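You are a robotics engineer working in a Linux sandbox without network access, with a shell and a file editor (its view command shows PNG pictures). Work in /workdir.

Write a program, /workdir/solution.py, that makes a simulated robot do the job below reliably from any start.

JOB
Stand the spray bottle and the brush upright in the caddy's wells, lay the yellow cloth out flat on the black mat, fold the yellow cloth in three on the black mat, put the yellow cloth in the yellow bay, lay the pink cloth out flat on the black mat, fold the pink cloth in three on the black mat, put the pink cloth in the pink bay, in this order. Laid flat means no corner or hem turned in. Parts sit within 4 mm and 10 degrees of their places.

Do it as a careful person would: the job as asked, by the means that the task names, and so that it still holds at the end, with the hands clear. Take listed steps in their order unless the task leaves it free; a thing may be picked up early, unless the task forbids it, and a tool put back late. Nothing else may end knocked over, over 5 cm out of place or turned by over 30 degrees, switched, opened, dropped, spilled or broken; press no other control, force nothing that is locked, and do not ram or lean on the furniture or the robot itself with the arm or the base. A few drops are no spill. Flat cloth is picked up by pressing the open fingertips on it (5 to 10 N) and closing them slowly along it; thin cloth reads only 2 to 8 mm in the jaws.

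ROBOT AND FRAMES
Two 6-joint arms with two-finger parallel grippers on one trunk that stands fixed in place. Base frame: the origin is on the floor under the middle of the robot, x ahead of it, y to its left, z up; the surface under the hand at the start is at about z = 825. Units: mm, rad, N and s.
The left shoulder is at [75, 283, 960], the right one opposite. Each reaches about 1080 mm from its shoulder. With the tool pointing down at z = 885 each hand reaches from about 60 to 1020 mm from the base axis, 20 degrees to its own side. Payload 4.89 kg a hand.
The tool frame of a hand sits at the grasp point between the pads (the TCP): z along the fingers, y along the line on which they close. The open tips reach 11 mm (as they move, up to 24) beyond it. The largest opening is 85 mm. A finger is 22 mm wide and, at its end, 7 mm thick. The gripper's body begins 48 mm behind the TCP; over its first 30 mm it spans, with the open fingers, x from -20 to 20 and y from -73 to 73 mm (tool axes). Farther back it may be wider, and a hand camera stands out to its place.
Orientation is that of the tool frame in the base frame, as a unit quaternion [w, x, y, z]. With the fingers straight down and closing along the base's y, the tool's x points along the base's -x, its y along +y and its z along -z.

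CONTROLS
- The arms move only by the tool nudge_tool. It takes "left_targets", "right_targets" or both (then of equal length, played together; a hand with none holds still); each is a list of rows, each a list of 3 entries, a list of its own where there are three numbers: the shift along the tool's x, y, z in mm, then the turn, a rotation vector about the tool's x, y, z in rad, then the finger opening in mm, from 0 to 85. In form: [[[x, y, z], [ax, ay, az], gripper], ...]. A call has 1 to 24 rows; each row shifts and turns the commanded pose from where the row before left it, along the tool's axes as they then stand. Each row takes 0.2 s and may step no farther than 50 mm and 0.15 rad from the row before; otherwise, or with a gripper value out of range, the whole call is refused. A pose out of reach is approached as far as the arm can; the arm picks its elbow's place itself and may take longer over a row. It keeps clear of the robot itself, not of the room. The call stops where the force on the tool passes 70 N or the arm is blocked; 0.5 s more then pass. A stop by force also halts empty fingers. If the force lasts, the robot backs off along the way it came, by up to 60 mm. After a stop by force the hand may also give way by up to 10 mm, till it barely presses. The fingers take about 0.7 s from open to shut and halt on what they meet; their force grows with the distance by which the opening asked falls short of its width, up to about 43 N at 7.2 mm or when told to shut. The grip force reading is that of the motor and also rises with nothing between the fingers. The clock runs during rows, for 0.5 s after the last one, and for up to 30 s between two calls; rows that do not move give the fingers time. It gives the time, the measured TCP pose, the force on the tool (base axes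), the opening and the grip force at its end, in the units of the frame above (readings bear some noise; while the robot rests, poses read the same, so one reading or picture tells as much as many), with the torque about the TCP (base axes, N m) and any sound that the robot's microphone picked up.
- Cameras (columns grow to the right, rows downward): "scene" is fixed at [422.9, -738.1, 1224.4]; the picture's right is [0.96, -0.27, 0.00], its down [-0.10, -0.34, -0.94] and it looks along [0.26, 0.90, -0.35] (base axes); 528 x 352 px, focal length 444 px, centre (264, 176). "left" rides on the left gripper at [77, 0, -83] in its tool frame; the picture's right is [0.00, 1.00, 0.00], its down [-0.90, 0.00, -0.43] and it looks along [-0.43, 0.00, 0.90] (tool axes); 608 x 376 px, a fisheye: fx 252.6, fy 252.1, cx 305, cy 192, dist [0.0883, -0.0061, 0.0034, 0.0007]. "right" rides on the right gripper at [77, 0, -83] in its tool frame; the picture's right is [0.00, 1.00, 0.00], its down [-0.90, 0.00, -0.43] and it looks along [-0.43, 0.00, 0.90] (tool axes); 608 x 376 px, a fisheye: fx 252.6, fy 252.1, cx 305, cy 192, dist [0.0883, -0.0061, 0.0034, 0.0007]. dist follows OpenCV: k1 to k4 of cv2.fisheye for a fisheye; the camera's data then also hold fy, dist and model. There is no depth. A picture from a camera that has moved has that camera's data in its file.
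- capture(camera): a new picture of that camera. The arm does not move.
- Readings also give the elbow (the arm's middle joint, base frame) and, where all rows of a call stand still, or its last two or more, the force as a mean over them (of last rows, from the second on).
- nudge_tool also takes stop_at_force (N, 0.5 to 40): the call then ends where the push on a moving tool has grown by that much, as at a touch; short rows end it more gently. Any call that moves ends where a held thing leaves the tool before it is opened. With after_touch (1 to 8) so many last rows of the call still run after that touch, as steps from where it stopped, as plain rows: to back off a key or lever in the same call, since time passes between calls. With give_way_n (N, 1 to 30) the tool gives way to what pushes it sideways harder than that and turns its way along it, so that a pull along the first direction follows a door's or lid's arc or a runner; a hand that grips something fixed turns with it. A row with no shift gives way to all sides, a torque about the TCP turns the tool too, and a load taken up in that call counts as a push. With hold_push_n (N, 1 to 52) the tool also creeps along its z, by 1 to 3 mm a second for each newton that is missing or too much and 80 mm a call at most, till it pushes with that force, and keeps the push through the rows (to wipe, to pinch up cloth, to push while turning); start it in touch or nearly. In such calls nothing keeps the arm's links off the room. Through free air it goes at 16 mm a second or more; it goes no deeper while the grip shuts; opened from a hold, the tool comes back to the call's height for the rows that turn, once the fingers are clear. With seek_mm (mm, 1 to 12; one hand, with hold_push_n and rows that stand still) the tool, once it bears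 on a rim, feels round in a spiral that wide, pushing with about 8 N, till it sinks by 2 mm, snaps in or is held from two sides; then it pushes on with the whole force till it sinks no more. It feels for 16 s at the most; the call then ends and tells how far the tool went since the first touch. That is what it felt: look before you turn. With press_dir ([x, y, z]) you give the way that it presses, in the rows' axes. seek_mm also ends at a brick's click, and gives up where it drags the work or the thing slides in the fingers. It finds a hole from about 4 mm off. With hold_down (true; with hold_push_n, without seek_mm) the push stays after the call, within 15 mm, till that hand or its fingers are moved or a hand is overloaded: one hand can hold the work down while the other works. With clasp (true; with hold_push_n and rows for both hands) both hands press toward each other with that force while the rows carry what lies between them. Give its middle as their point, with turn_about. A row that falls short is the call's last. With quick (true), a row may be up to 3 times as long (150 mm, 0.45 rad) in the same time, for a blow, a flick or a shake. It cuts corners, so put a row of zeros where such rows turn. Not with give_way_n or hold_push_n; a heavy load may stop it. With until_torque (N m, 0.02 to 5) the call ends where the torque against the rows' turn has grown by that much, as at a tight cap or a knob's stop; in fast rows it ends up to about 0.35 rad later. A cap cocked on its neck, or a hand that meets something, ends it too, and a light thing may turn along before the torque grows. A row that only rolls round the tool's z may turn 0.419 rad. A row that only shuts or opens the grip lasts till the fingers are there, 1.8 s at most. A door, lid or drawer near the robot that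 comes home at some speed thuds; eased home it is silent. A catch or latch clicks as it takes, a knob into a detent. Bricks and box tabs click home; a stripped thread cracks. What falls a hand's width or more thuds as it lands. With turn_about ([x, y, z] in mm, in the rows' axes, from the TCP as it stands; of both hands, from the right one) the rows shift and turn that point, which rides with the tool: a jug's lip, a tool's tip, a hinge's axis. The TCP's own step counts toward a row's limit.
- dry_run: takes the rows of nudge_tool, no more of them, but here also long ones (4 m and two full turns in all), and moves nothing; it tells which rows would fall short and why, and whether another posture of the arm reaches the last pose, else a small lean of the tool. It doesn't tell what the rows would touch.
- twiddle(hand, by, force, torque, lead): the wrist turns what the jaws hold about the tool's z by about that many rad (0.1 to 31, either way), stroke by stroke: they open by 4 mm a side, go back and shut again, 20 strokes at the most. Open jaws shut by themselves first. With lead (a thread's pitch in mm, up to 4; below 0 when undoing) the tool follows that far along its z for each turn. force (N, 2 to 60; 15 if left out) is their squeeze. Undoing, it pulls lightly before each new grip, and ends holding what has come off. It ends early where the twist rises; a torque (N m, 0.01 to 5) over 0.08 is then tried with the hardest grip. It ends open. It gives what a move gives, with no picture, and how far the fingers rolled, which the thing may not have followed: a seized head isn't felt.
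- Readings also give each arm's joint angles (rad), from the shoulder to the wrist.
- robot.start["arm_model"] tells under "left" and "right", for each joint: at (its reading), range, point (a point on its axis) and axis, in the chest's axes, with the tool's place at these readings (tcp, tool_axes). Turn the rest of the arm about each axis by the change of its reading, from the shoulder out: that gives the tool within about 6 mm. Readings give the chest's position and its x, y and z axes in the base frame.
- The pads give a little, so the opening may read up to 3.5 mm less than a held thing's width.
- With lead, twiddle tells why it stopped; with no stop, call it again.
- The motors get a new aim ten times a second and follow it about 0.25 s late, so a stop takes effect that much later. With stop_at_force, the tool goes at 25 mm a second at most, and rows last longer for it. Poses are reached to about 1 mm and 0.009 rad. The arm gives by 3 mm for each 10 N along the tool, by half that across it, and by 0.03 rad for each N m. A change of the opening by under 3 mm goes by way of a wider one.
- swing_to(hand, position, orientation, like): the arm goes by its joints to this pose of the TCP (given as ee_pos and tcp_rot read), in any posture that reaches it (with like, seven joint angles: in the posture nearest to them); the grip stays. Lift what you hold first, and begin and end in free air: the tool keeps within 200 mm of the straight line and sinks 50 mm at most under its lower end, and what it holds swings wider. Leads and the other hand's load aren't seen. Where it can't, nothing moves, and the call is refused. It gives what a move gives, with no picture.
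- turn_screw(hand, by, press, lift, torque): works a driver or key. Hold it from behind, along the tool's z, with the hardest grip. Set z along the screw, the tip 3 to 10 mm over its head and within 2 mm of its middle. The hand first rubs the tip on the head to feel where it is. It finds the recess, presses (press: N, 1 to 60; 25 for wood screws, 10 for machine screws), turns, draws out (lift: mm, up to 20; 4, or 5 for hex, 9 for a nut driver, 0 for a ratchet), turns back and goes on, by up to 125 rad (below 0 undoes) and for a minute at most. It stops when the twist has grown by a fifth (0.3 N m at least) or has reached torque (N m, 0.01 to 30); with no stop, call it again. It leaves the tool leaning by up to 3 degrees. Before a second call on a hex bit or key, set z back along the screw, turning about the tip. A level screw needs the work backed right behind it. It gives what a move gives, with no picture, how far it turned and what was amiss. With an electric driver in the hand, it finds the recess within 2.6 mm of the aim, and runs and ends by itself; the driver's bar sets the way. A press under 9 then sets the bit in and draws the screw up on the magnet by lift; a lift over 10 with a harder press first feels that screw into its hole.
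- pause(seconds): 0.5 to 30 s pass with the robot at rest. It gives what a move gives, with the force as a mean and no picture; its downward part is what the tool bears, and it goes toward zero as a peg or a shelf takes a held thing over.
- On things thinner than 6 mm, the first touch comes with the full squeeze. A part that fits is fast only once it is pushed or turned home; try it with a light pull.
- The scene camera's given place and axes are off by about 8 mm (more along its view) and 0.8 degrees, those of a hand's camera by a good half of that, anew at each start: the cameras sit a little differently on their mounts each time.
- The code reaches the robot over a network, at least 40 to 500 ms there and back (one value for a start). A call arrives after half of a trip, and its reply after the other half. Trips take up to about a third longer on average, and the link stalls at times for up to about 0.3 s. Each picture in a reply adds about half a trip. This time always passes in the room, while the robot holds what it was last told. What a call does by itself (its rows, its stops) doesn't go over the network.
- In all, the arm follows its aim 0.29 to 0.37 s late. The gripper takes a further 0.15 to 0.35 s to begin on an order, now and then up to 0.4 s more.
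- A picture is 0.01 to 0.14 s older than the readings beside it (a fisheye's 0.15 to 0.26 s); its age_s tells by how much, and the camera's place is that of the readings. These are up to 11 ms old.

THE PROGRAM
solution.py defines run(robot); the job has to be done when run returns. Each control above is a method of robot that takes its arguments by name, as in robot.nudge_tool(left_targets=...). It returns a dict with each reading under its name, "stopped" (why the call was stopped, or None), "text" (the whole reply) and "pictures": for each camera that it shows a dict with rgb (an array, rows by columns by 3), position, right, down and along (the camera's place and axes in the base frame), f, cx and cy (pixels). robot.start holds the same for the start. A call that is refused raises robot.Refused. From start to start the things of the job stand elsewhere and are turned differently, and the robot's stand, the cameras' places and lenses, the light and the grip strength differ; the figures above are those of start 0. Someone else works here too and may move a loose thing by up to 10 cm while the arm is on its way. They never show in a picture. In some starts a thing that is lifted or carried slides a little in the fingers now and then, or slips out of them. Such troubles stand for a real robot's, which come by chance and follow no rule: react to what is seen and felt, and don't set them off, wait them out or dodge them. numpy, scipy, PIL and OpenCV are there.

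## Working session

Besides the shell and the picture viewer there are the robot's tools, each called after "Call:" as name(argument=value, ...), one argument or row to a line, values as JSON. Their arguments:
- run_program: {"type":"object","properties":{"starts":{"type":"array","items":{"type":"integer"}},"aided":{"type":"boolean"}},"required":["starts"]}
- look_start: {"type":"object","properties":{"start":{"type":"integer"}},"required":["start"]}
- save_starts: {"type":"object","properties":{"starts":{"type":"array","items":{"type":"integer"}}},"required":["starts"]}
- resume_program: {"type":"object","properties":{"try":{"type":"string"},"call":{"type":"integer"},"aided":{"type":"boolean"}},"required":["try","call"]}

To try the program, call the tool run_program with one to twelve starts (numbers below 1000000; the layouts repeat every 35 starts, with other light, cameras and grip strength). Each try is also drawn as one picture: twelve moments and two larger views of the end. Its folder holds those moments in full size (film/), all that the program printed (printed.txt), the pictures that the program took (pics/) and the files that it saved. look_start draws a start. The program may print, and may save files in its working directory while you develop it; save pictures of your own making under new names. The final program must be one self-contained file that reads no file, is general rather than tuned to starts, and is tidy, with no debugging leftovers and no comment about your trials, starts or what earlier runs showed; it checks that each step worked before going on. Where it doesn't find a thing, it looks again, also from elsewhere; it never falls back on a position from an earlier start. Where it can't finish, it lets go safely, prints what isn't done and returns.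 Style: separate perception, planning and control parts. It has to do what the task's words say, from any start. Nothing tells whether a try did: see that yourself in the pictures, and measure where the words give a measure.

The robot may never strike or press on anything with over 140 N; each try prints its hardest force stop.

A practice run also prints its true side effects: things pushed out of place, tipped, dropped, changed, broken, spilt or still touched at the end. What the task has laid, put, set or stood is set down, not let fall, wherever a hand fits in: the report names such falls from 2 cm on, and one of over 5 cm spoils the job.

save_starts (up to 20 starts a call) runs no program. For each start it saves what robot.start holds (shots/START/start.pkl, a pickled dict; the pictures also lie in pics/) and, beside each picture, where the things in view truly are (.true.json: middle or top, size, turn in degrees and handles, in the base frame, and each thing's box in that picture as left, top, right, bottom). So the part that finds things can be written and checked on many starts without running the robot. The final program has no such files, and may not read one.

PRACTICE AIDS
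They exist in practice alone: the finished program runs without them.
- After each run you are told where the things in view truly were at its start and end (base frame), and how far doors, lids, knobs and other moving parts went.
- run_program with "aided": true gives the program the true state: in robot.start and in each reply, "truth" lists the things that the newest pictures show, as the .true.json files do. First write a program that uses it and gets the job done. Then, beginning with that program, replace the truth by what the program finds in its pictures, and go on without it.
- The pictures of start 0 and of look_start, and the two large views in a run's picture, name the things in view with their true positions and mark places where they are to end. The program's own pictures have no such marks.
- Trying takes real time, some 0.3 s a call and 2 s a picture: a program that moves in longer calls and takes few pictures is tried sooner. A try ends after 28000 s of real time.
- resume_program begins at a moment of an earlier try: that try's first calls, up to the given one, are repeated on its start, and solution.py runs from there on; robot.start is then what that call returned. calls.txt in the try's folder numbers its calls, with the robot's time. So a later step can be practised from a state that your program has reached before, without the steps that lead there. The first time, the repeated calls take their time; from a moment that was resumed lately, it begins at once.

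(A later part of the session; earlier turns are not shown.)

```bash
cd /workdir && cat src/31_holds.py src/32_grips.py
```

```text
# ----------------------------------------------------------------------------
# Planning: how the bottle and the brush are held and carried
# ----------------------------------------------------------------------------

# The left hand's hold on a standing thing: the fingertips' height on it, the fingers' angle to it (below 0
# with the camera on the upper side), and the opening that the hand comes with.
Hold = namedtuple("Hold", "height tilt opening")
HOLDS = {BOTTLE.name: [Hold(48.0, deg(tilt), 70.0) for tilt in (0, -20, -30)],
         BRUSH.name: [Hold(36.0, deg(tilt), 50.0) for tilt in (-30, -36, -42)]}
# Any hand's grasp on a thing in any place: how far along it and how far below its axis the fingertips go,
# and the hand's yaw, its tilt along that yaw and its opening.
Grasp = namedtuple("Grasp", "hand along depth yaw tilt opening")
RIGHTING_TILT = deg(45)
CLEAR = 140.0                   # height at which the fingers pass over everything on the table
YAWS = deg(np.arange(-360, 361, 10.0))
LIFTS = (16.0, 32.0, 48.0, 70.0, 100.0, 135.0)
SPARE_PLACES = ((20.0, 20.0), (-50.0, 90.0), (60.0, -50.0))


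def holding_pose(hold, foot, yaw):
    """The hand's pose with that hold on a thing that stands on foot."""
    lean = hold.tilt * direction(yaw)
    return Pose(foot + np.r_[8 * lean, hold.height], yaw, hold.opening, lean)


def grasping_pose(grasp, sighting):
    """The hand's pose with that grasp on a thing, closing square to the way it leans."""
    yaw = grasp.yaw if stands(sighting) else wrap(heading(sighting.axis), grasp.yaw, np.pi)
    p = sighting.foot + grasp.along * sighting.axis - grasp.depth * UP
    p[2] = max(p[2], TABLE_Z + CADDY_FLOOR) + 11 * np.sin(abs(grasp.tilt))
    return Pose(p, yaw, grasp.opening, grasp.tilt * direction(yaw))


def raised(pose, by):
    return pose._replace(p=pose.p + by * UP)


def within_arm(hand, pose, rise):
    """Whether the arm takes up a pose, and the same one so much higher."""
    return all(in_roll_range(hand, p.p, p.yaw) and reaches(hand, p.p, p.lean) for p in (pose, raised(pose, rise)))


class HoldPlanner:
    """Chooses holds and headings that the arms reach, with the most room round the hand."""

    def __init__(self, mat, obstacles):
        self.mat, self.obstacles, self.heaps = mat, obstacles, np.zeros((0, 4))

    def _best_yaw(self, thing, hold, foot, liking):
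        poses = [holding_pose(hold, foot, yaw) for yaw in YAWS]
        options = [(self.obstacles.room(LEFT, pose, thing.name), pose) for pose in poses if within_arm(LEFT, pose, 60.0)]
        return max([(min(room, 18.0) + liking(pose), pose.yaw) for room, pose in options if room > 2], default=(0, None))[1]

    def to_well(self, thing, foot, well):
        """The hold in which to take a standing thing to its well, and the yaws at both ends; None if there is none."""
        for hold in HOLDS[thing.name]:
            end = self._best_yaw(thing, hold, well, lambda pose: -2 * abs(pose.yaw - arm_heading(LEFT, well)))
            start = None if end is None else self._best_yaw(
                thing, hold, foot,
                lambda pose: 0.5 * min(room_among(self.heaps, *hand_balls(LEFT, pose)), 10.0) - 1.5 * abs(pose.yaw - end))
            if start is not None:
                return hold, start, end
        return None

    def carrying(self, thing, hold, start, end):
        """The way of an upright thing from one foot and yaw to another: low over what is beneath, and slow at its end."""
        length = norm(end[0] - start[0])
        count = int(length / 12 + abs(end[1] - start[1]) / ROW_TURN) + 2
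        places = [(start[0][:2] * (1 - t) + end[0][:2] * t, start[1] * (1 - t) + end[1] * t) for t in np.linspace(0, 1, count)]

        def clear(place, yaw, lift):
            foot = np.r_[place, TABLE_Z + lift]
            load = thing_balls(thing, foot, UP)
            return min(self.obstacles.room(LEFT, holding_pose(hold, foot, yaw), thing.name) + 6,
                       self.obstacles.room_for(*load, thing.name), room_among(self.heaps, *load)) > 14
        lifts = [next((lift for lift in LIFTS if clear(*place, lift)), LIFTS[-1]) for place in places]
        lifts = maximum_filter1d(lifts, 9)
        kept = [k for k in range(count) if k % 2 == 0 or (count - 1 - k) * length / count < 130]
        return [holding_pose(hold, np.r_[places[k][0], TABLE_Z + lifts[k]], places[k][1])._replace(grip=0.0) for k in kept]

    def righting(self, thing, sighting):
        """The left hand's grasp on a lying thing from which a quarter turn stands it up; None if there is none."""
        yaw = wrap(heading(sighting.axis), arm_heading(LEFT, sighting.foot))
        grasp = Grasp(LEFT, 0.45 * thing.length, thing.width / 2 - 2, yaw, -RIGHTING_TILT, thing.width + 26)
        pose = grasping_pose(grasp, sighting)
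        fits = abs(sighting.axis[2]) < 0.15 and within_arm(LEFT, pose, 130.0) and self.obstacles.room(LEFT, pose, thing.name) > 0
        return grasp if fits else None

    def fetching(self, thing, sighting):
        """The grasp from above with most room for the fingers, and that room."""
        hand = RIGHT if self.mat.local(sighting.foot)[1] < 150 else LEFT
        yaws = YAWS[::3] if stands(sighting) else heading(sighting.axis) + np.pi * np.arange(-2, 3)
        depths = (0.0,) if sighting.axis[2] > 0.7 else (thing.width / 2 - 2, 3.0) + (-6.0,) * (thing is BOTTLE)
        options = []
        for share, depth, yaw, tilt, play in product((0.45, 0.6, 0.25), depths, yaws, deg([0, -25, 25]), (22, 9)):
            grasp = Grasp(hand, share * thing.length, depth, yaw, tilt, thing.width + play)
            pose = grasping_pose(grasp, sighting)
            if within_arm(hand, pose, 90.0):
                room = self.obstacles.room(hand, pose, thing.name)
                merit = (min(room, 4.0) + 0.1 * depth + 0.08 * play - 4 * abs(share - 0.45) - 3 * abs(tilt)
                         - 0.2 * abs(yaw - arm_heading(hand, pose.p)))
                options.append((merit, grasp, room))
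        if not options:
            raise Failed(f"the {thing.name} is out of reach")
        return max(options, key=lambda option: option[0])[1:]

    def rolling(self, thing, sighting, grasp):
        """The level way in which a lying thing has most room to be rolled."""
        aside = np.r_[perp(unit(sighting.axis[:2])), 0.0]
        return max((aside, -aside), key=lambda way: self.obstacles.room(
            grasp.hand, grasping_pose(grasp, sighting._replace(foot=sighting.foot + 25 * way)), thing.name))

    def setting_aside(self, hand, thing, pose, axis, upright):
        """The pose on a free part of the mat for a hand that took a thing with this axis in that pose.

        It leaves the thing upright, or else lying across the left arm's way, from where that can right it.
        """
        spare = max((self.mat.world(place) for place in SPARE_PLACES),
                    key=lambda p: min(self.obstacles.room_for(p[None], np.zeros(1), thing.name), 110.0))
        ahead = direction(pose.yaw)
        pitch = np.arctan2(axis[:2] @ ahead, axis[2])
        tilt = pose.lean @ ahead + pitch - (0.0 if upright else np.copysign(np.pi / 2, pitch))
        yaws = YAWS if upright else arm_heading(LEFT, spare) + np.pi * np.arange(-2.5, 3)
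        poses = [Pose(spare + 11 * np.sin(abs(tilt)) * UP, yaw, 0.0, tilt * direction(yaw)) for yaw in yaws]
        return max(poses, key=lambda p: (within_arm(hand, p, CLEAR), self.obstacles.room(hand, raised(p, 35.0), thing.name) > 5,
                                         -abs(p.yaw - pose.yaw)))


# ----------------------------------------------------------------------------
# Planning: where and how to pinch cloth (places and directions in the mat's frame)
# ----------------------------------------------------------------------------

CORNER_OPENING, CORNER_LIP, CORNER_MARGIN = 34.0, 7.0, 17.0
SURE = 0.58                     # trust from which a tip counts as a cut corner
NEXT_CORNER = 215.0             # from the jaws, a hem's other end is nearer than this, the opposite corner farther
LEAST_GAP, LEAST_ROOM = 8.0, 6.0

# A pinch: its middle, the way from the outer finger to the inner one, the hand's yaw and lean,
# the opening that it starts with, the trust that it takes a corner, and that corner's bisector.
Pinch = namedtuple("Pinch", "at inward yaw lean opening trust bisector")

# A lane to lay cloth in: the way it is drawn, the left hand's side, the hands' way (pairs of distance along
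# the lane and height), where the held corners end (middle between them, and half their distance), and its merit.
Lane = namedtuple("Lane", "drag left way middle half merit")
OVER_EDGE = ((TABLE_EDGE - 40, 265.0), (TABLE_EDGE - 40, 130.0), (TABLE_EDGE + 15, 70.0))
FROM_ABOVE = np.array([(0.0, 270.0), (30.0, 225.0), (100.0, 175.0), (175.0, 115.0)])
HALF = CLOTH_SIDE / 2
AWAY_LANES = (Lane(V, -U, OVER_EDGE, HALF * V, HALF, 30.0), Lane(U, V, OVER_EDGE, HALF * U, HALF, 30.0))
BACK_LANES = (Lane(-V, -U, FROM_ABOVE - (205, 0), -HALF * V, HALF, 10.0),
              Lane(-U, V, FROM_ABOVE - (145, 0), -HALF * U, HALF, 0.0))
DIAGONAL_LANE = Lane(-U, V, 0.85 * FROM_ABOVE - (135, 0), np.array([-100.0, 30.0]), np.sqrt(2) * HALF, 0.0)

# How to lay cloth held at two corners: the lane and, for each hand, its pinch, its turn on the way and where it ends.
Lay = namedtuple("Lay", "lane pinches turns ends merit")


def pair_merit(a, b, distance):
    """How likely two tips with these trusts are to be the ends of one hem."""
    return a * b * np.interp(distance, [150, 190, 262, 290], [0, 1, 1, 0])


def from_tip(pinch):
    """The way from a corner's tip to the shut jaws, with the cloth laid flat."""
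    aside = np.sqrt(2) * pinch.bisector - pinch.inward
    return (CORNER_LIP + CORNER_OPENING) * pinch.inward + CORNER_MARGIN * aside


class Planner:
    """Chooses poses on the mat that the arms reach and that keep clear of things and of each other."""

    def __init__(self, mat, obstacles):
        self.mat, self.obstacles = mat, obstacles

    def pose(self, pinch, h=0.0):
        """The pose with a pinch's open fingertips h over the mat."""
        rise = 11 * np.sin(norm(pinch.lean)) - tip_rise(pinch.opening)
        return Pose(self.mat.world(pinch.at, h + rise), pinch.yaw, pinch.opening, pinch.lean)

    def pinches(self, hand, rim, inset, opening, may_lean=False):
        """The pinches that close square to the rim at a point, the least rolled first."""
        at = rim.at + inset * rim.inward
        above = self.mat.world(at, 60.0)
        across = self.mat.along(perp(rim.inward))[:2]
        lean = lean_to_reach(hand, above, across * np.sign(across @ outward(hand, above)))
        if norm(lean) > (deg(32) if may_lean else 0):
            return []
        yaws = self.mat.yaw + heading(rim.inward) + np.pi * (np.arange(-3, 3) + 0.5)
        options = [Pinch(at, rim.inward, yaw, lean, opening, rim.trust, rim.inward)
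                   for yaw in sorted(yaws, key=lambda yaw: abs(yaw - arm_heading(hand, above)))
                   if in_roll_range(hand, above, yaw)]
        return [p for p in options if self.obstacles.room(hand, self.pose(p)) > LEAST_ROOM]

    def corner_pinches(self, hand, corner, may_lean=False):
        """The pinches that close along either hem of a corner, as cloth pleats best that way."""
        options = []
        for side, bend in zip((-1, 1), corner.bends):
            along, aside = turned(corner.inward, side * deg(45)), turned(corner.inward, -side * deg(45))
            rim = Corner(corner.at + CORNER_MARGIN * aside, along, corner.trust - 0.02 * min(bend, 4))
            options += [pinch._replace(bisector=corner.inward) for pinch in
                        self.pinches(hand, rim, CORNER_LIP + CORNER_OPENING / 2, CORNER_OPENING, may_lean)]
        return options

    def single(self, outline, rng):
        """The left hand's pinch that most likely takes a corner; None if it reaches no rim."""
        options = []
        for corner in outline.corners:
            options += self.corner_pinches(LEFT, corner, True) if corner.trust > 0.25 else []
        rims = [outline.rim_point(i) for i in range(0, len(outline.points), 30) if not outline.hidden[i]]
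        for rim in outline.corners + rims:
            options += self.pinches(LEFT, rim._replace(trust=0.0), 30.0, 40.0, True)

        def merit(pinch):
            facing = direction(pinch.yaw - self.mat.yaw) @ turned(pinch.bisector, deg(45))
            return (pinch.trust + norm(pinch.at - outline.centre) / 600 - norm(pinch.lean) / 3 + 0.04 * facing
                    - self.trail_turn(pinch)[1] + rng.uniform(0, 0.03))
        return max(options, key=merit, default=None)

    def trail_turn(self, pinch, offset=0.0):
        """The left hand's turn that lets the cloth trail behind its corner, and its cost."""
        best = heading(-V) - heading(pinch.bisector) + offset
        turns = [(wrap(best) + k * np.pi, 0.3 * (k % 2)) for k in range(-2, 3)]
        return min(((turn, cost + 0.02 * abs(turn)) for turn, cost in turns
                    if all(in_roll_range(LEFT, self.mat.world((0, v)), pinch.yaw + turn) for v in (-110, 250))),
                   key=lambda option: option[1])

    def hem(self, outline, rng):
        """The best lay that starts with pinching two sure corners of one hem; None if there is none."""
        sure, options = [corner for corner in outline.corners if corner.trust > SURE], []
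        for a, b in permutations(sure, 2):
            merit = pair_merit(a.trust, b.trust, norm(a.at - b.at))
            lay = merit > 0.25 and self.lay(self.corner_pinches(LEFT, a), self.corner_pinches(RIGHT, b))
            if lay:
                options.append((merit + lay.merit / 120 + rng.uniform(0, 0.15), lay))
        return max(options, key=lambda option: option[0], default=(0, None))[1]

    def second(self, outline, held, may_be_opposite):
        """The lay for the right hand taking the corner opposite the left hand's, or else the next one."""
        for opposite in (True, False)[not may_be_opposite:]:
            near, far = (NEXT_CORNER, 340.0) if opposite else (135.0, NEXT_CORNER + 30 * (not may_be_opposite))
            for corner in sorted(outline.corners, key=lambda corner: -corner.trust):
                if corner.trust > SURE - 0.15 * opposite and near <= norm(corner.at - held.at) < far:
                    toward = self.mat.along(unit(corner.at - held.at))[:2]
                    leaning = [held._replace(lean=angle * toward) for angle in deg([0, 14, 28])]
                    lay = self.lay(leaning, self.corner_pinches(RIGHT, corner), opposite)
                    if lay:
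                        return lay
        return None

    def lay(self, lefts, rights, diagonal=False):
        """Chooses among each hand's pinches and among the lanes that keep the cloth's upper face up."""
        options = []
        for left, right in product(lefts, rights):
            hem = left.at - right.at
            if abs(wrap(self.mat.yaw + heading(hem) - np.pi / 2)) < deg(100):
                lanes = AWAY_LANES if cross2(hem, left.bisector + right.bisector) > 0 else BACK_LANES
                options += [self._lay_in(lane, {LEFT: left, RIGHT: right}) for lane in ([DIAGONAL_LANE] if diagonal else lanes)]
        return max(filter(None, options), key=lambda lay: lay.merit, default=None)

    def _lay_in(self, lane, pinches):
        """The lay with these pinches in a lane; None if the wrists or the room between the hands don't allow it."""
        left, right = pinches[LEFT], pinches[RIGHT]
        swing = wrap(heading(lane.left) - heading(left.at - right.at))
        inward = {h: -SIDE[h] * lane.left - lane.drag * (lane is not DIAGONAL_LANE) for h in HANDS}
        turns = {h: wrap(heading(inward[h]) - heading(pinches[h].bisector), swing) for h in HANDS}
        ends = {h: lane.middle + SIDE[h] * lane.half * lane.left + turned(from_tip(pinches[h]), turns[h]) for h in HANDS}
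        places = {h: [self.mat.world(ends[h] - t * lane.drag) for t in (290, 0)] for h in HANDS}
        if not all(in_roll_range(h, p, pinches[h].yaw + turns[h]) for h in HANDS for p in places[h]):
            return None
        gaps = [gap_between(self.pose(left), self.pose(right, h)) for h in (0.0, 40.0)]
        for t in (0.0, 0.5, 1.0):
            gaps.append(gap_between(*(Pose(places[h][1], pinches[h].yaw + swing * (1 - t) + turns[h] * t, 0.0, UPRIGHT)
                                      for h in HANDS)))
        rolled = sum(abs(pinches[h].yaw - arm_heading(h, places[h][1])) for h in HANDS)
        across_hem = sum(abs(turned(pinches[h].inward, turns[h]) @ lane.drag) for h in HANDS)
        merit = lane.merit + min(*gaps, 20.0) + 15 * across_hem - rolled - 4 * abs(swing) - 30 * norm(left.lean)
        return Lay(lane, pinches, turns, ends, merit) if min(gaps) > LEAST_GAP else None

    def pair(self, corners, inset, opening):
        """A pinch for each hand at its own place on the rim, with the most room between the hands."""
        options = [{LEFT: left, RIGHT: right} for left in self.pinches(LEFT, corners[LEFT], inset, opening)
                   for right in self.pinches(RIGHT, corners[RIGHT], inset, opening)]
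        return max(options, key=lambda o: min(gap_between(self.pose(o[LEFT]), self.pose(o[RIGHT])), 60.0), default=None)

    def view(self, hand, centre, looks, yaw):
        """A pose from which a hand's camera sees the table round a place, looking along one of these ways."""
        height, ahead = (231.0, 45.0) if hand == RIGHT else (180.0, -10.0)
        poses = [Pose(self.mat.world(centre + ahead * look, height), self.mat.yaw + heading(look) + k * 2 * np.pi,
                      OPEN, UPRIGHT) for look in looks for k in (-1, 0, 1)]
        pose = min((p for p in poses if in_roll_range(hand, p.p, p.yaw)), key=lambda p: abs(p.yaw - yaw))
        while not reaches(hand, pose.p):
            pose = pose._replace(p=pose.p - np.r_[10 * outward(hand, pose.p), 0.0])
        return pose

    def free_yaw(self, hand, places, yaw):
        """The yaw nearest to the given one at which shut fingers stand freely on these places."""
        def merit(turn):
            poses = [Pose(self.mat.world(at), yaw + turn, 0.0, UPRIGHT) for at in places]
            allowed = all(in_roll_range(hand, pose.p, pose.yaw) for pose in poses)
            return allowed, min(15.0, *(self.obstacles.room(hand, pose) for pose in poses)), -abs(turn)
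        return yaw + max(deg(np.arange(-180, 181, 20.0)), key=merit)


def square_for(box):
    """The flat cloth's place nearest to a box that lies well within the mat: middle and axes."""
    angle = np.clip(box.angle, -deg(5), deg(5))
    play = MAT_SIDE / 2 - 14 - HALF * (np.cos(angle) + abs(np.sin(angle)))
    return np.clip(box.centre, -play, play), np.array([direction(angle), perp(direction(angle))])


def corner_moves(box):
    """For each corner of a box, the place to press and the shift that brings it to its place on the mat."""
    centre, axes = square_for(box)
    moves = {}
    for signs in BOX_CORNERS:
        tip, goal = box.tip(signs), centre + np.array(signs) * HALF @ axes
        sharp = tip.trust > 0.3
        moves[signs] = (tip.at + (16 if sharp else 38) * box.inward(signs), goal - (tip.at if sharp else box.corner(signs)))
    return moves


def by_hand(moves, pair):
    right, left = sorted(pair, key=lambda signs: 1.1 * signs[1] - signs[0])
    return {LEFT: moves[left], RIGHT: moves[right]}


def smoothing_moves(box):
    """Which two corners to draw where: by hand, the place to press and its shift."""
    moves = corner_moves(box)
    pull = {signs: -shift @ box.inward(signs) for signs, (_, shift) in moves.items()}
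    if norm(square_for(box)[0] - box.centre) > 16:
        return by_hand(moves, sorted(BOX_CORNERS, key=pull.get)[2:])
    diagonals = BOX_CORNERS[::2], BOX_CORNERS[1::2]
    return by_hand(moves, max(diagonals, key=lambda pair: sum(norm(moves[s][1]) + pull[s] for s in pair)))


def stretching_moves(box):
    """The moves that draw a wave out where the cloth is narrowest from hem to hem; None if it has none."""
    chords = [[box.hem_point(k, side, across) for side in (-1, 1)] for k in (0, 1) for across in range(-80, 81, 40)]
    low, high = min(chords, key=lambda ends: norm(ends[1] - ends[0]))
    short, out = CLOTH_SIDE - norm(high - low), unit(high - low)
    if short < 4:
        return None
    ends = {tuple(side * out): (end - 14 * side * out, side * (short / 2 + 1) * out) for side, end in ((-1, low), (1, high))}
    return by_hand(ends, list(ends))


def unrolling_moves(box, signs, on_top):
    """The moves that roll a turned corner out: one on top is stroked outward, one beneath drawn inward."""
    moves, opposite = corner_moves(box), (-signs[0], -signs[1])
    depth, inward = box.missing(signs), box.inward(signs)
    start, length = (0.7 * depth + 6, -2 * depth - 12) if on_top else (8.0, 1.6 * depth + 12)
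    moves[signs] = (box.corner(signs) + (depth + start) * inward, length * inward)
    moves[opposite] = (moves[opposite][0], np.zeros(2))
    return by_hand(moves, (signs, opposite))
```

```bash
cd /workdir && cat src/40_control.py src/41_bench.py src/42_thing_hand.py
```

```text
# ----------------------------------------------------------------------------
# Control: the two hands
# ----------------------------------------------------------------------------

MAX_ROWS, ROW_TURN = 24, 0.145
GIVE = 0.3                      # mm that the arm yields along the tool for each newton


class Hands:
    """Moves the hands to poses in the base frame and keeps the latest readings."""

    def __init__(self, robot):
        self.robot, self.reading = robot, robot.start
        self.aim = {h: self._measured(h, min(self.width(h), OPEN)) for h in HANDS}
        self.mount_error = {h: np.zeros(6) for h in HANDS}

    def pos(self, hand):
        return np.array(self.reading[hand + "_ee_pos"], float) + TIP * self.axes(hand)[:, 2]

    def axes(self, hand):
        w, x, y, z = self.reading[hand + "_tcp_rot"]
        return Rotation.from_quat([x, y, z, w]).as_matrix()

    def width(self, hand):
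        return float(self.reading[hand + "_gripper_width"])

    def force(self, hand):
        return np.array(self.reading[hand + "_ft_force"], float)

    def look(self, hand):
        picture = self.robot.capture(camera=hand)["pictures"][hand]
        return View(picture, hand, self.width(hand), self.mount_error[hand])

    def move(self, goals, step=45.0, rest=0, **options):
        """Takes each hand through its poses, both in step. False if the move ended early."""
        return self.play(self.paths(goals, step, rest), **options)

    def paths(self, goals, step=45.0, rest=0):
        goals = {h: [g] if isinstance(g, Pose) else list(g) for h, g in goals.items()}
        at = {h: self.aim[h] for h in goals}
        paths = {h: [] for h in goals}
        for leg in range(max(len(g) for g in goals.values())):
            to = {h: Pose(*(old if new is None else new for old, new in zip(at[h], g[min(leg, len(g) - 1)])))
                  for h, g in goals.items()}
            rows = int(np.ceil(max(self._rows_needed(at[h], to[h], step) for h in goals)))
            for h in goals:
                paths[h] += [blend(at[h], to[h], k / rows)._replace(grip=to[h].grip) for k in range(1, rows + 1)]
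            at = to
        return {h: path + path[-1:] * rest for h, path in paths.items()}

    def least_gap(self, paths):
        """How near the hands come to each other on these paths."""
        rows = len(next(iter(paths.values())))
        return min(gap_between(*(paths[h][k] if h in paths else self.aim[h] for h in HANDS)) for k in range(rows))

    @staticmethod
    def _rows_needed(a, b, step):
        return max(norm(b.p - a.p) / step, np.hypot(b.yaw - a.yaw, norm(b.lean - a.lean)) / ROW_TURN, 1)

    def play(self, paths, **options):
        DEBUG_gap(self, paths)
        for first in range(0, len(next(iter(paths.values()))), MAX_ROWS):
            part = {h: path[first:first + MAX_ROWS] for h, path in paths.items()}
            rows = {h + "_targets": self._rows(h, path) for h, path in part.items()}
            self.reading = self.robot.nudge_tool(**rows, **options)
            arrived = [self._follow(h, path, options) for h, path in part.items()]
            if self.reading["stopped"] or not all(arrived):
                DEBUG_stop(self, part, arrived)
                return False
        return True

    def press(self, paths, push, **options):
        """Plays paths while the hands keep pushing straight down."""
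        options["hold_push_n"] = push
        if len(paths) == 1:
            (hand,) = paths
            options["press_dir"] = (-UP @ tool_axes(self.aim[hand])).tolist()
        return self.play(paths, **options)

    def _rows(self, hand, path):
        rows, last = [], self.aim[hand]
        for pose in path:
            back = tool_axes(last).T
            turn = Rotation.from_matrix(back @ tool_axes(pose)).as_rotvec()
            rows.append([(back @ (tcp(pose) - tcp(last))).tolist(), turn.tolist(), float(np.clip(pose.grip, 0, OPEN))])
            last = pose
        return rows

    def _measured(self, hand, grip):
        yaw, lean = yaw_and_lean(self.axes(hand))
        return Pose(self.pos(hand), wrap(yaw, arm_heading(hand, self.pos(hand))), grip, lean)

    def _follow(self, hand, path, options):
        """Keeps the aim in step with the robot's commanded pose. False if the hand fell short."""
        end = path[-1]
        here = self._measured(hand, end.grip)
        askew = Rotation.from_matrix(tool_axes(end).T @ self.axes(hand)).magnitude()
        pressed = "hold_push_n" in options
        arrived = (norm(end.p - here.p) < 15.0 or pressed) and askew < 0.06
        DEBUG_follow(self, hand, path, here, askew, options)
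        if self.reading["stopped"] or not arrived:
            self.aim[hand] = end._replace(p=here.p) if askew < 0.02 else here
        elif pressed:
            self.aim[hand] = end._replace(p=here.p - GIVE * self.force(hand)[2] * UP)
        elif norm(self.force(hand)) < 4.0 and norm(end.p - here.p) > 1.5:
            self.aim[hand] = end._replace(p=here.p)
        else:
            self.aim[hand] = end
        return arrived


# ----------------------------------------------------------------------------
# Control: getting about over the table
# ----------------------------------------------------------------------------

PARKED = {LEFT: (-150.0, 330.0), RIGHT: (60.0, -310.0)}
STROKE_PUSH = 3.0


class Bench:
    """The hands at work over the mat."""

    def __init__(self, hands, mat):
        self.hands, self.mat = hands, mat

    def where(self, hand):
        return self.mat.local(self.hands.aim[hand].p)

    def parked(self, hand):
        p = self.mat.world(PARKED[hand], 200.0)
        middle = arm_heading(hand, p)
        return Pose(p, np.clip(self.hands.aim[hand].yaw, middle - 2.2, middle + 2.2), OPEN, UPRIGHT)

    def alone(self, hand, goal):
        """Takes one hand to a pose and the other out of its way."""
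        self.travel({hand: goal, OTHER[hand]: self.parked(OTHER[hand])})

    def stroke(self, shifts):
        """Slides fingertips that nearly touch along the surface while they press on it."""
        goals = {h: Pose(self.hands.aim[h].p + self.mat.along(shift)) for h, shift in shifts.items()}
        paths = self.hands.paths(goals, step=6.0)
        self.hands.press({h: [self.hands.aim[h]] * 4 + path for h, path in paths.items()}, STROKE_PUSH)

    def clear(self):
        """Lowers whatever the hands still hold till it bears, lets it go and parks both hands."""
        hands = self.hands
        for hand in HANDS:
            if hands.aim[hand].grip == 0 and hands.width(hand) > LEAST_CLOTH:
                hands.move({hand: Pose(self.mat.world(self.where(hand), 12.0))}, step=4.0, stop_at_force=3.0)
                hands.move({hand: Pose(grip=min(hands.width(hand) + 25, OPEN))})
                hands.move({hand: raised(hands.aim[hand], 60.0)})
        self.travel({h: self.parked(h) for h in HANDS})

    def _route(self, hand, goal, detour=0.0):
        """Up, across and down to a pose; a detour leads round by a place farther from the other hand."""
        aim, here, there = self.hands.aim[hand], self.where(hand), self.mat.local(goal.p)
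        if norm((there - here)[:2]) < 45 and abs(goal.yaw - aim.yaw) < 0.5 and not detour:
            return [goal]
        other = self.where(OTHER[hand])[:2]
        start, end = (self.mat.world(p[:2] + detour * unit(p[:2] - other), max(p[2], CLEAR)) for p in (here, there))
        return [within_reach(hand, aim._replace(p=start)), within_reach(hand, goal._replace(p=end)), goal]

    def travel(self, goals):
        """Takes hands to their poses: together, or one by one where they would meet."""
        orders = ([list(goals)], [[h] for h in goals], [[h] for h in reversed(goals)])
        ways = [(order, detour) for detour in (0.0, 40.0, 90.0) for order in orders]
        least = min(LEAST_GAP, gap_between(*(self.hands.aim[h] for h in HANDS))) - 2
        way = next((way for way in ways if self._gap_on(goals, *way) >= least), None)
        if way is None and len(goals) == 2:
            self.hands.move({h: self._route(h, self.parked(h), 40.0) for h in HANDS})
            way = max(ways, key=lambda way: self._gap_on(goals, *way))
        if way is None:
            way = max(ways, key=lambda way: self._gap_on(goals, *way))
        if self._gap_on(goals, *way) < least - 12:
            raise Failed("the hands are in each other's way")
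        for group in way[0]:
            self.hands.move({h: self._route(h, goals[h], way[1]) for h in group})

    def _gap_on(self, goals, order, detour):
        hands, start, gaps = self.hands, dict(self.hands.aim), []
        for group in order:
            paths = hands.paths({h: self._route(h, goals[h], detour) for h in group})
            gaps.append(hands.least_gap(paths))
            hands.aim.update({h: path[-1] for h, path in paths.items()})
        hands.aim = start
        return min(gaps)


# ----------------------------------------------------------------------------
# Control: handling the bottle and the brush
# ----------------------------------------------------------------------------

class ThingHand(Bench):
    """One hand as it takes a thing, carries it and sets it down."""

    def __init__(self, hands, mat, hand, thing):
        super().__init__(hands, mat)
        self.hand, self.thing = hand, thing

    def _move(self, poses, **options):
        return self.hands.move({self.hand: poses}, **options)

    def _aim(self):
        return self.hands.aim[self.hand]

    def _height(self, pose):
        return (self.hands.pos(self.hand) - pose.p)[2]

    def has_it(self):
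        """Whether the fingers are on the part of the thing that they took."""
        return abs(self.hands.width(self.hand) - self.thing.width) < 4.5

    def holds_any(self):
        return self.hands.width(self.hand) > 8.0

    def over(self, pose, aside=0.0):
        """Goes to where the hand looks down on a pose from above everything."""
        ahead = direction(pose.yaw)
        above = np.r_[pose.p[:2] - 35 * ahead + aside * perp(ahead), self.mat.origin[2] + CLEAR]
        self.travel({self.hand: within_reach(self.hand, Pose(above, pose.yaw, OPEN, UPRIGHT))})

    def reach_down(self, pose):
        """Lowers the open hand to a pose. False if it met something on the way."""
        self._move(pose._replace(p=np.r_[pose.p[:2], self._aim().p[2]]))
        return self._move(pose, step=6.0, stop_at_force=6.0)

    def shut(self):
        openings = np.r_[np.linspace(self._aim().grip, self.thing.width - 8, 6), 0.0]
        self._move([Pose(grip=opening) for opening in openings], rest=2)
        say(self.hands, ' shut', self.hand)
        return self.has_it()

    def carry(self, poses):
        """Goes through poses. False if the thing has slid out of its hold."""
        self._move(poses, step=30.0)
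        say(self.hands, ' carried', self.hand)
        return self.has_it()

    def _lower(self, goal, step):
        """Lowers the load toward a pose, and a little past it. True if it came to bear on something."""
        self._move([raised(self._aim(), -2.0), raised(goal, -5.0)], step=step, stop_at_force=3.0)
        log('   lowered', (self.hands.pos(self.hand) - goal.p).round(1), self.hands.force(self.hand), bool(self.hands.reading['stopped']))
        return bool(self.hands.reading["stopped"])

    def insert(self, seated):
        """Stands the load in a well: from the rim, by a light push and then by feeling round. True if it is in."""
        hands, hand = self.hands, self.hand
        self._move(raised(seated, WELL_DEPTH + 15.0), step=15.0, rest=2)
        hands.aim[hand] = self._aim()._replace(p=hands.pos(hand))
        if not self._lower(seated, 2.2) and self._height(seated) < -3.5:
            return False
        in_bore = max(WELL_DEPTH - 5, self._height(seated) - 10)
        for rows, options in ((14, {}), (4, {"seek_mm": 4.0})):
            if self._height(seated) > in_bore and self.has_it():
                hands.press({hand: [self._aim()] * rows}, 5.0, **options)
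                log('   pushed', options, (hands.pos(hand) - seated.p).round(1), hands.force(hand))
        if self._height(seated) > in_bore:
            return False
        if self._height(seated) > 2.0:
            self._move(raised(self._aim(), -self._height(seated) - 3), step=2.2, stop_at_force=6.0)
            log('   sunk', (hands.pos(hand) - seated.p).round(1), hands.force(hand))
        return True

    def set_aside(self, goal):
        """Lifts the load straight up, however it hangs, takes it over a pose on the mat and lowers it to a touch."""
        aim = self._aim()
        high = aim._replace(p=np.r_[aim.p[:2], self.mat.origin[2] + CLEAR])
        self._move([within_reach(self.hand, high), raised(goal, CLEAR)], step=20.0)
        say(self.hands, ' aside', self.hand)
        if self.holds_any():
            self._lower(goal, 4.0)

    def roll(self, top, yaw, way):
        """Rolls a lying thing off a wall, by short strokes of the shut fingertips on its top."""
        for rolled in (2.0, 5.0, 9.0):
            start = Pose(top + rolled * way, yaw, 0.0, UPRIGHT)
            self.travel({self.hand: raised(start, 25.0)})
            self._move(raised(start, 3.0), step=6.0, stop_at_force=4.0)
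            self.stroke({self.hand: 11.0 * (way @ self.mat.axes)[:2]})
            self._move(raised(self._aim(), 25.0))
        self._rise()

    def let_go(self, opening):
        """Eases off the push, opens the fingers and rises clear."""
        openings = np.linspace(min(self.hands.width(self.hand), opening) - 2, opening, 6)
        self._move([Pose(self.hands.pos(self.hand) + 0.3 * UP)] + [Pose(grip=w) for w in openings], rest=2)
        self._rise()

    def _rise(self):
        self._move(within_reach(self.hand, raised(self._aim(), max(CLEAR - self.where(self.hand)[2], 0.0))), step=20.0)
```

```bash
cd /workdir && cat src/43_cloth_hands.py src/50_scene.py
```

```text
# ----------------------------------------------------------------------------
# Control: handling cloth
# ----------------------------------------------------------------------------

PINCH_PUSH = 8.0
LEAST_CLOTH, ONE_PLEAT = 1.0, 3.3       # openings: below the first the jaws are empty
STRIP_HEIGHT, STRIP_LEAN, STRIP_RELEASE = 105.0, deg(20), 22.0


def step_tilt(step, opening):
    """The hand's tilt that sets one fingertip so much higher than the other."""
    return np.clip(step / (opening + 7), -0.2, 0.2)


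class ClothHands(Bench):
    """Pinches, lays and smooths cloth. held has the pinch of each hand that holds some."""

    def __init__(self, hands, planner):
        super().__init__(hands, planner.mat)
        self.planner, self.held = planner, {}

    def grip(self, hand):
        """A hand's pinch as the hand now stands."""
        pinch, aim = self.held[hand], self.hands.aim[hand]
        return pinch._replace(at=self.where(hand)[:2], inward=turned(pinch.inward, aim.yaw - pinch.yaw), yaw=aim.yaw,
                              lean=aim.lean, bisector=turned(pinch.bisector, aim.yaw - pinch.yaw))

    def holding(self):
        """Whether every hand still has its cloth; those that have not are struck off."""
        lost = [h for h in self.held if self.hands.width(h) < LEAST_CLOTH]
        for hand in lost:
            del self.held[hand]
        return not lost

    def _at(self, hand, h, shift=(0.0, 0.0)):
        """The present place, shifted along the mat, with the fingertips h over it."""
        return Pose(self.mat.world(self.where(hand)[:2] + shift, h + 11 * np.sin(norm(self.hands.aim[hand].lean))))

    def _work_jaws(self, openings, shifts, push, step_up=0.0):
        """Goes through openings while pressing down. Each hand shifts by so much per mm of opening,
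        and tilts so that the finger which stands still is step_up higher than the other."""
        paths = {}
        for hand, shift in shifts.items():
            start = self.hands.aim[hand]
            paths[hand] = [start] * 3
            for k, opening in enumerate(openings):
                creep = 0.03 * (k % 2) * U          # rows that move keep to their time
                offset = self.mat.along(shift * (opening - start.grip) + creep)
                sink = tip_rise(opening) - tip_rise(start.grip)
                tilt = (step_tilt(step_up, start.grip) - step_tilt(step_up, opening)) * self.mat.along(unit(shift))[:2]
                paths[hand].append(Pose(start.p + offset - sink * UP, start.yaw, opening, start.lean + tilt))
        self.hands.press(paths, push)

    def pinch(self, pinches, thickness=0.0):
        """Presses open fingertips on the cloth and draws the outer one in. True if all hold it.

        With a thickness, the inner finger stands on so much cloth and the outer one beside it.
        """
        pinches = {h: p._replace(lean=p.lean + step_tilt(thickness, p.opening) * self.mat.along(p.inward)[:2])
                   for h, p in pinches.items()}
        self.travel({h: self.planner.pose(p, 40.0) for h, p in pinches.items()})
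        self.hands.move({h: self.planner.pose(p, thickness + 4.0) for h, p in pinches.items()}, step=20.0)
        opening = max(p.opening for p in pinches.values())
        self._work_jaws(np.r_[np.linspace(opening, 0, 9)[1:], 0, 0, 0],
                        {h: -p.inward / 2 for h, p in pinches.items()}, PINCH_PUSH, thickness)
        say(self.hands, ' shut', *pinches)
        self.held.update(pinches)
        self.hands.move({h: self._at(h, thickness + 14.0)._replace(lean=p.lean) for h, p in pinches.items()}, step=10.0)
        say(self.hands, ' pinched', *pinches)
        return self.holding()

    def _lift_off(self, hands):
        self.hands.move({h: Pose(self.hands.aim[h].p + 45 * UP) for h in hands}, step=25.0)
        for hand in hands:
            self.held.pop(hand, None)
            DEBUG_snap(self.hands, hand, 'off')

    def let_go(self, hands):
        """Lowers what the hands hold, opens them and lifts them off."""
        if hands:
            self.hands.move({h: self._at(h, 12.0) for h in hands})
            self.hands.move({h: Pose(grip=45.0) for h in hands})
            self._lift_off(hands)

    def undo_pinch(self, hands, floor=0.0, extra=14.0):
        """Sets a pinched rim down with its edge outward and draws the pleat out flat."""
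        if not hands:
            return
        grips = {h: self.grip(h) for h in hands}
        self.hands.move({h: [self._at(h, floor + z, d * g.inward) for d, z in ((0.0, 11.0), (8.0, 3.0))]
                         for h, g in grips.items()}, step=8.0)
        self.stroke({h: -8.0 * g.inward for h, g in grips.items()})
        opening = max(g.opening for g in grips.values()) + extra
        self._work_jaws(np.r_[np.linspace(0, opening, 10)[1:], opening, opening],
                        {h: -g.inward / 2 for h, g in grips.items()}, STROKE_PUSH)
        self._lift_off(hands)

    def slide(self, moves, floor=0.0):
        """Presses shut fingertips on the cloth and draws it along: by hand, a place and a shift."""
        poses = {}
        for hand, (at, shift) in moves.items():
            yaw = self.planner.free_yaw(hand, (at, at + shift), self.hands.aim[hand].yaw)
            poses[hand] = Pose(self.mat.world(at, 40.0), yaw, 0.0, UPRIGHT)
        self.travel(poses)
        self.hands.move({h: self._at(h, floor + 3.0) for h in moves}, step=20.0)
        self.stroke({h: shift for h, (_, shift) in moves.items()})
        self.hands.move({h: self._at(h, 30.0) for h in moves}, step=25.0)

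    def trail_out(self, turn):
        """Lets the cloth hang from the left hand and draws it out along the table."""
        world, (u, v, h), aim = self.mat.world, self.where(LEFT), self.hands.aim[LEFT]
        rise = [aim._replace(p=world((u, v), max(h, 60.0))),
                Pose(world((0.2 * u, v), max(h, 190.0)), aim.yaw + 0.3 * turn, 0.0, UPRIGHT),
                Pose(world((10, -60), 360.0), aim.yaw + turn, 0.0, UPRIGHT)]
        lane = (((15, -110), 360.0), ((15, -110), 326.0), ((8, 0), 271.0), ((-10, 215), 46.0), ((-10, 245), 21.0))
        if self.hands.move({LEFT: [within_reach(LEFT, pose) for pose in rise]}):
            self.hands.move({LEFT: [Pose(world(*stage)) for stage in lane]}, step=35.0)
        say(self.hands, ' trailed', LEFT)
        return self.holding()

    def _hoist(self, lay):
        """Lifts the cloth with both hands and swings it to the start of its lane."""
        lane, start = lay.lane, {h: self.where(h)[:2] for h in HANDS}
        middle, hem = (start[LEFT] + start[RIGHT]) / 2, start[LEFT] - start[RIGHT]
        swing = wrap(heading(lane.left) - heading(hem))
        along, top = lane.way[0]
        goals = {h: [] for h in HANDS}
        for t, rise in ((0.1, 0.33), (0.3, 0.67), (0.6, 0.95), (1.0, 1.0)):
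            centre = middle * (1 - t) + (along * lane.drag + (lane.middle @ lane.left) * lane.left) * t
            half = direction(heading(hem) + swing * t) * norm(hem) / 2
            for h in HANDS:
                aim = self.hands.aim[h]
                pose = Pose(self.mat.world(centre + SIDE[h] * half, top * rise), aim.yaw + lay.turns[h] * t, 0.0,
                            turned(aim.lean, swing * t))
                goals[h].append(within_reach(h, pose))
        self.hands.move(goals)
        return self.holding()

    def lay_out(self, lay):
        """Lifts the cloth, draws it taut between the hands and lays it down along the lane."""
        lane, hands = lay.lane, self.hands
        middle = (lay.ends[LEFT] + lay.ends[RIGHT]) / 2

        def stage(span, along, height, across=lane.left):
            at = along * lane.drag + (middle @ lane.left) * lane.left
            poses = {h: hands.aim[h]._replace(p=self.mat.world(at + SIDE[h] * span / 2 * across, height)) for h in HANDS}
            upright = {h: within_reach(h, pose._replace(lean=UPRIGHT)) for h, pose in poses.items()}
            return upright if gap_between(upright[LEFT], upright[RIGHT]) > 0 else poses

        if self._hoist(lay):
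            widest = min(CLOTH_SIDE + 10, norm(lay.ends[LEFT] - lay.ends[RIGHT]) + 4)
            hands.move({h: Pose(pose.p) for h, pose in stage(widest, *lane.way[0]).items()}, step=3.0, stop_at_force=1.2)
        span = norm(hands.pos(LEFT) - hands.pos(RIGHT)) - 7
        say(hands, ' taut %.0f' % span, LEFT, RIGHT)
        end, across = middle @ lane.drag, unit(lay.ends[LEFT] - lay.ends[RIGHT])
        stages = [stage(span, *point) for point in lane.way[1:]]
        stages += [stage(span, end - 45, 45.0, across), stage(span, end, 16.0, across)]
        for _ in HANDS:
            if hands.move({h: [poses[h] for poses in stages] for h in HANDS}, step=28.0):
                break
            stages = [poses for poses in stages if poses[LEFT].p[2] < hands.aim[LEFT].p[2]] or stages[-1:]
        say(hands, ' laid', LEFT, RIGHT)
        return self.holding()

    def set_down(self):
        """Releases cloth that was drawn along: a single pleat is drawn flat, a bunch is let go."""
        if len(self.held) == 2 and gap_between(*(self.hands.aim[h]._replace(lean=UPRIGHT) for h in HANDS)) < 2:
            self._release([RIGHT])
            self.travel({RIGHT: self.parked(RIGHT)})
        self._release(list(self.held))

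    def _release(self, hands):
        if any(self.hands.aim[h].lean.any() for h in hands):
            self.hands.move({h: Pose(lean=UPRIGHT) for h in hands})
        self.undo_pinch([h for h in hands if self.hands.width(h) < ONE_PLEAT or self.held[h].trust > SURE])
        self.let_go([h for h in hands if h in self.held])

    def turn_over(self, hinge, drag, floor):
        """Carries the held hem over a line through hinge and lets it go on the far side; gives where, by hand."""
        goals = {}
        for hand in HANDS:
            at = self.where(hand)[:2]
            radius = (hinge - at) @ drag
            goals[hand] = [Pose(self.mat.world(at + drag * (radius * (1 - np.cos(t)) - 6 * t / np.pi),
                                               floor + 7 + 0.8 * radius * np.sin(t)))
                           for t in np.linspace(0, np.pi, 9)[1:]]
        self.hands.move(goals, step=15.0)
        say(self.hands, ' flipped', LEFT, RIGHT)
        places = {h: self.where(h)[:2] for h in HANDS}
        self.hands.move({h: [self._at(h, floor + 7, 0.75 * opening * drag)._replace(grip=opening) for opening in (8.0, 16.0, 24.0)]
                         for h in HANDS}, rest=2)
        self._lift_off(HANDS)
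        return places

    def comb(self, places, drag, yaws, floor):
        """Pins the cloth with one fingertip of each hand while the other one strokes its hem out."""
        lean = -step_tilt(-COMB_STEP, 0.0) * self.mat.along(drag)[:2]
        self.travel({h: Pose(self.mat.world(at, 40.0), yaws[h], 0.0, lean) for h, at in places.items()})
        self.hands.move({h: self._at(h, floor + 2.0) for h in places}, step=20.0)
        self._work_jaws(np.r_[np.linspace(0, 50, 9)[1:], 50, 50], {h: drag / 2 for h in places}, STROKE_PUSH, -COMB_STEP)
        self._lift_off(list(places))

    def shift_strip(self, start, end):
        """Presses the right hand's open fingertips on a strip and slides it from one frame to another."""
        low = 6.0 - tip_rise(70.0)
        self.travel({RIGHT: Pose(start.world((0, 0), 50.0), start.yaw, 70.0, UPRIGHT)})
        self.hands.move({RIGHT: Pose(start.world((0, 0), low))}, step=20.0)
        hands = self.hands
        path = hands.paths({RIGHT: Pose(end.world((0, 0), low), end.yaw)}, step=3.0)[RIGHT]
        hands.press({RIGHT: [hands.aim[RIGHT]] * 7 + path}, STROKE_PUSH)
        self._lift_off([RIGHT])

    def carry_strip(self, bay, places, turn):
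        """Takes folded cloth that hangs from its edge to a bay; places are the hands' own there."""
        goals = {}
        for hand, place in places.items():
            aim, over = self.hands.aim[hand], bay.world(place + 35 * U, STRIP_HEIGHT)
            lean = lean_to_reach(hand, over - 40 * UP, bay.along(U)[:2], STRIP_LEAN * bay.along(U)[:2])
            goals[hand] = [Pose(self.mat.world(self.where(hand)[:2] + 15 * U, 60.0)),
                           Pose(self.mat.world((90.0, self.mat.local(over)[1]), STRIP_HEIGHT), aim.yaw + turn),
                           Pose(over, lean=lean)]
        self.hands.move(goals, step=25.0)
        say(self.hands, ' over', LEFT, RIGHT)
        for h in HANDS: DEBUG_snap(self.hands, h, 'carry')
        return self.holding()

    def bed_strip(self, bay, places):
        """Lays the hanging cloth down in the bay, lets its edge fall outward and draws the fingers off."""
        hands, goals = self.hands, {}
        for hand, place in places.items():
            aim = hands.aim[hand]
            low = 3.0 + (STRIP_RELEASE / 2 + 7) * np.sin(norm(aim.lean))
            goals[hand] = [Pose(bay.world(place + ahead * U, low + height),
                                lean=lean_to_reach(hand, bay.world(place + ahead * U, low + height), bay.along(U)[:2],
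                                                   STRIP_LEAN * bay.along(U)[:2]))
                           for ahead, height in ((35, 52), (20, 24), (9, 7), (0, 0))]
        hands.move(goals, step=10.0, stop_at_force=10.0)
        say(hands, ' bedded', LEFT, RIGHT)
        hands.move({h: Pose(grip=STRIP_RELEASE) for h in places})
        for h in HANDS: DEBUG_snap(self.hands, h, 'open')
        hands.move({h: Pose(hands.aim[h].p + 30 * unit(UP - 0.6 * np.r_[hands.aim[h].lean, 0])) for h in places}, step=8.0)
        self._lift_off(list(places))


# ----------------------------------------------------------------------------
# The job: getting to know the table
# ----------------------------------------------------------------------------

# Each hand's poses (place, height, heading on the mat) for pictures that measure its camera's mount.
MOUNT_VIEWS = ((LEFT, (-40, 60), 206, 90), (LEFT, (0, -50), 125, -75), (RIGHT, (60, 0), 206, 15), (RIGHT, (-50, 0), 125, 165))


class Scene:
    """The mat and the caddy, and what the hands have to keep clear of."""

    def __init__(self, hands):
        self.hands = hands
        self.mat = self._measure_mat()
        self.bench = Bench(hands, self.mat)
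        self.obstacles = Obstacles()

    def _measure_mat(self):
        hands = self.hands
        views = [View(hands.robot.start["pictures"][h], h, hands.width(h)) for h in HANDS]
        for shift in ((0, 0), (60, 80), (60, -160), (-120, 80)):
            if any(shift):
                hands.move({h: Pose(hands.aim[h].p + np.r_[shift, 0]) for h in HANDS})
                views = [hands.look(h) for h in HANDS]
            mat = find_mat(views)
            if mat is None:
                continue
            bench = Bench(hands, mat)
            for hand, place, height, turn in MOUNT_VIEWS:
                bench.alone(hand, Pose(mat.world(place, height), mat.yaw + deg(turn), OPEN, UPRIGHT))
                views.append(hands.look(hand))
            mat, mounts, scatter = fit_mounts(views, mat)
            log("CAL", mat.origin.round(2).tolist(), ",", round(float(np.degrees(mat.yaw)), 3), ",", [mounts[h].round(5).tolist() for h in HANDS], "#", scatter); say(hands, "cal")
            if scatter < 1.0:
                hands.mount_error = mounts
                return mat
        raise Failed("the mat was not found")

    def floor_at(self, p):
        """The height of the table, the mat or the caddy's floor under a point; None off the table."""
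        place = self.mat.local(p)[:2]
        if place.min() < TABLE_EDGE - 10 or place.max() > 520:
            return None
        if (np.abs(self.obstacles.caddy.local(p)[:2]) < CADDY_SIZE / 2).all():
            return self.obstacles.caddy.origin[2]
        return self.mat.origin[2] if np.abs(place).max() < MAT_SIDE / 2 else TABLE_Z

    def measure_caddy(self, over=(17.0, -30.0)):
        """Looks down on the caddy, which stands loose, and notes where it now is; gives that view."""
        known = self.obstacles.caddy
        places = [self.mat.world(place) for place in ((300, 0), (300, 140), (200, -60), (380, 20))]
        for place in ([known.world(over)] if known else []) + places:
            pose = Pose(np.r_[place[:2], self.mat.origin[2] + 231], self.mat.yaw, OPEN, UPRIGHT)
            self.bench.alone(RIGHT, within_reach(RIGHT, pose))
            view = self.hands.look(RIGHT)
            caddy = (known and fit_caddy(view, known)) or find_caddy(view)
            if caddy:
                log('CADDY', caddy.origin.round(1), round(np.degrees(caddy.yaw), 2))
                self.obstacles.note_caddy(caddy)
                return view
        raise Failed("the caddy was not found")
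```

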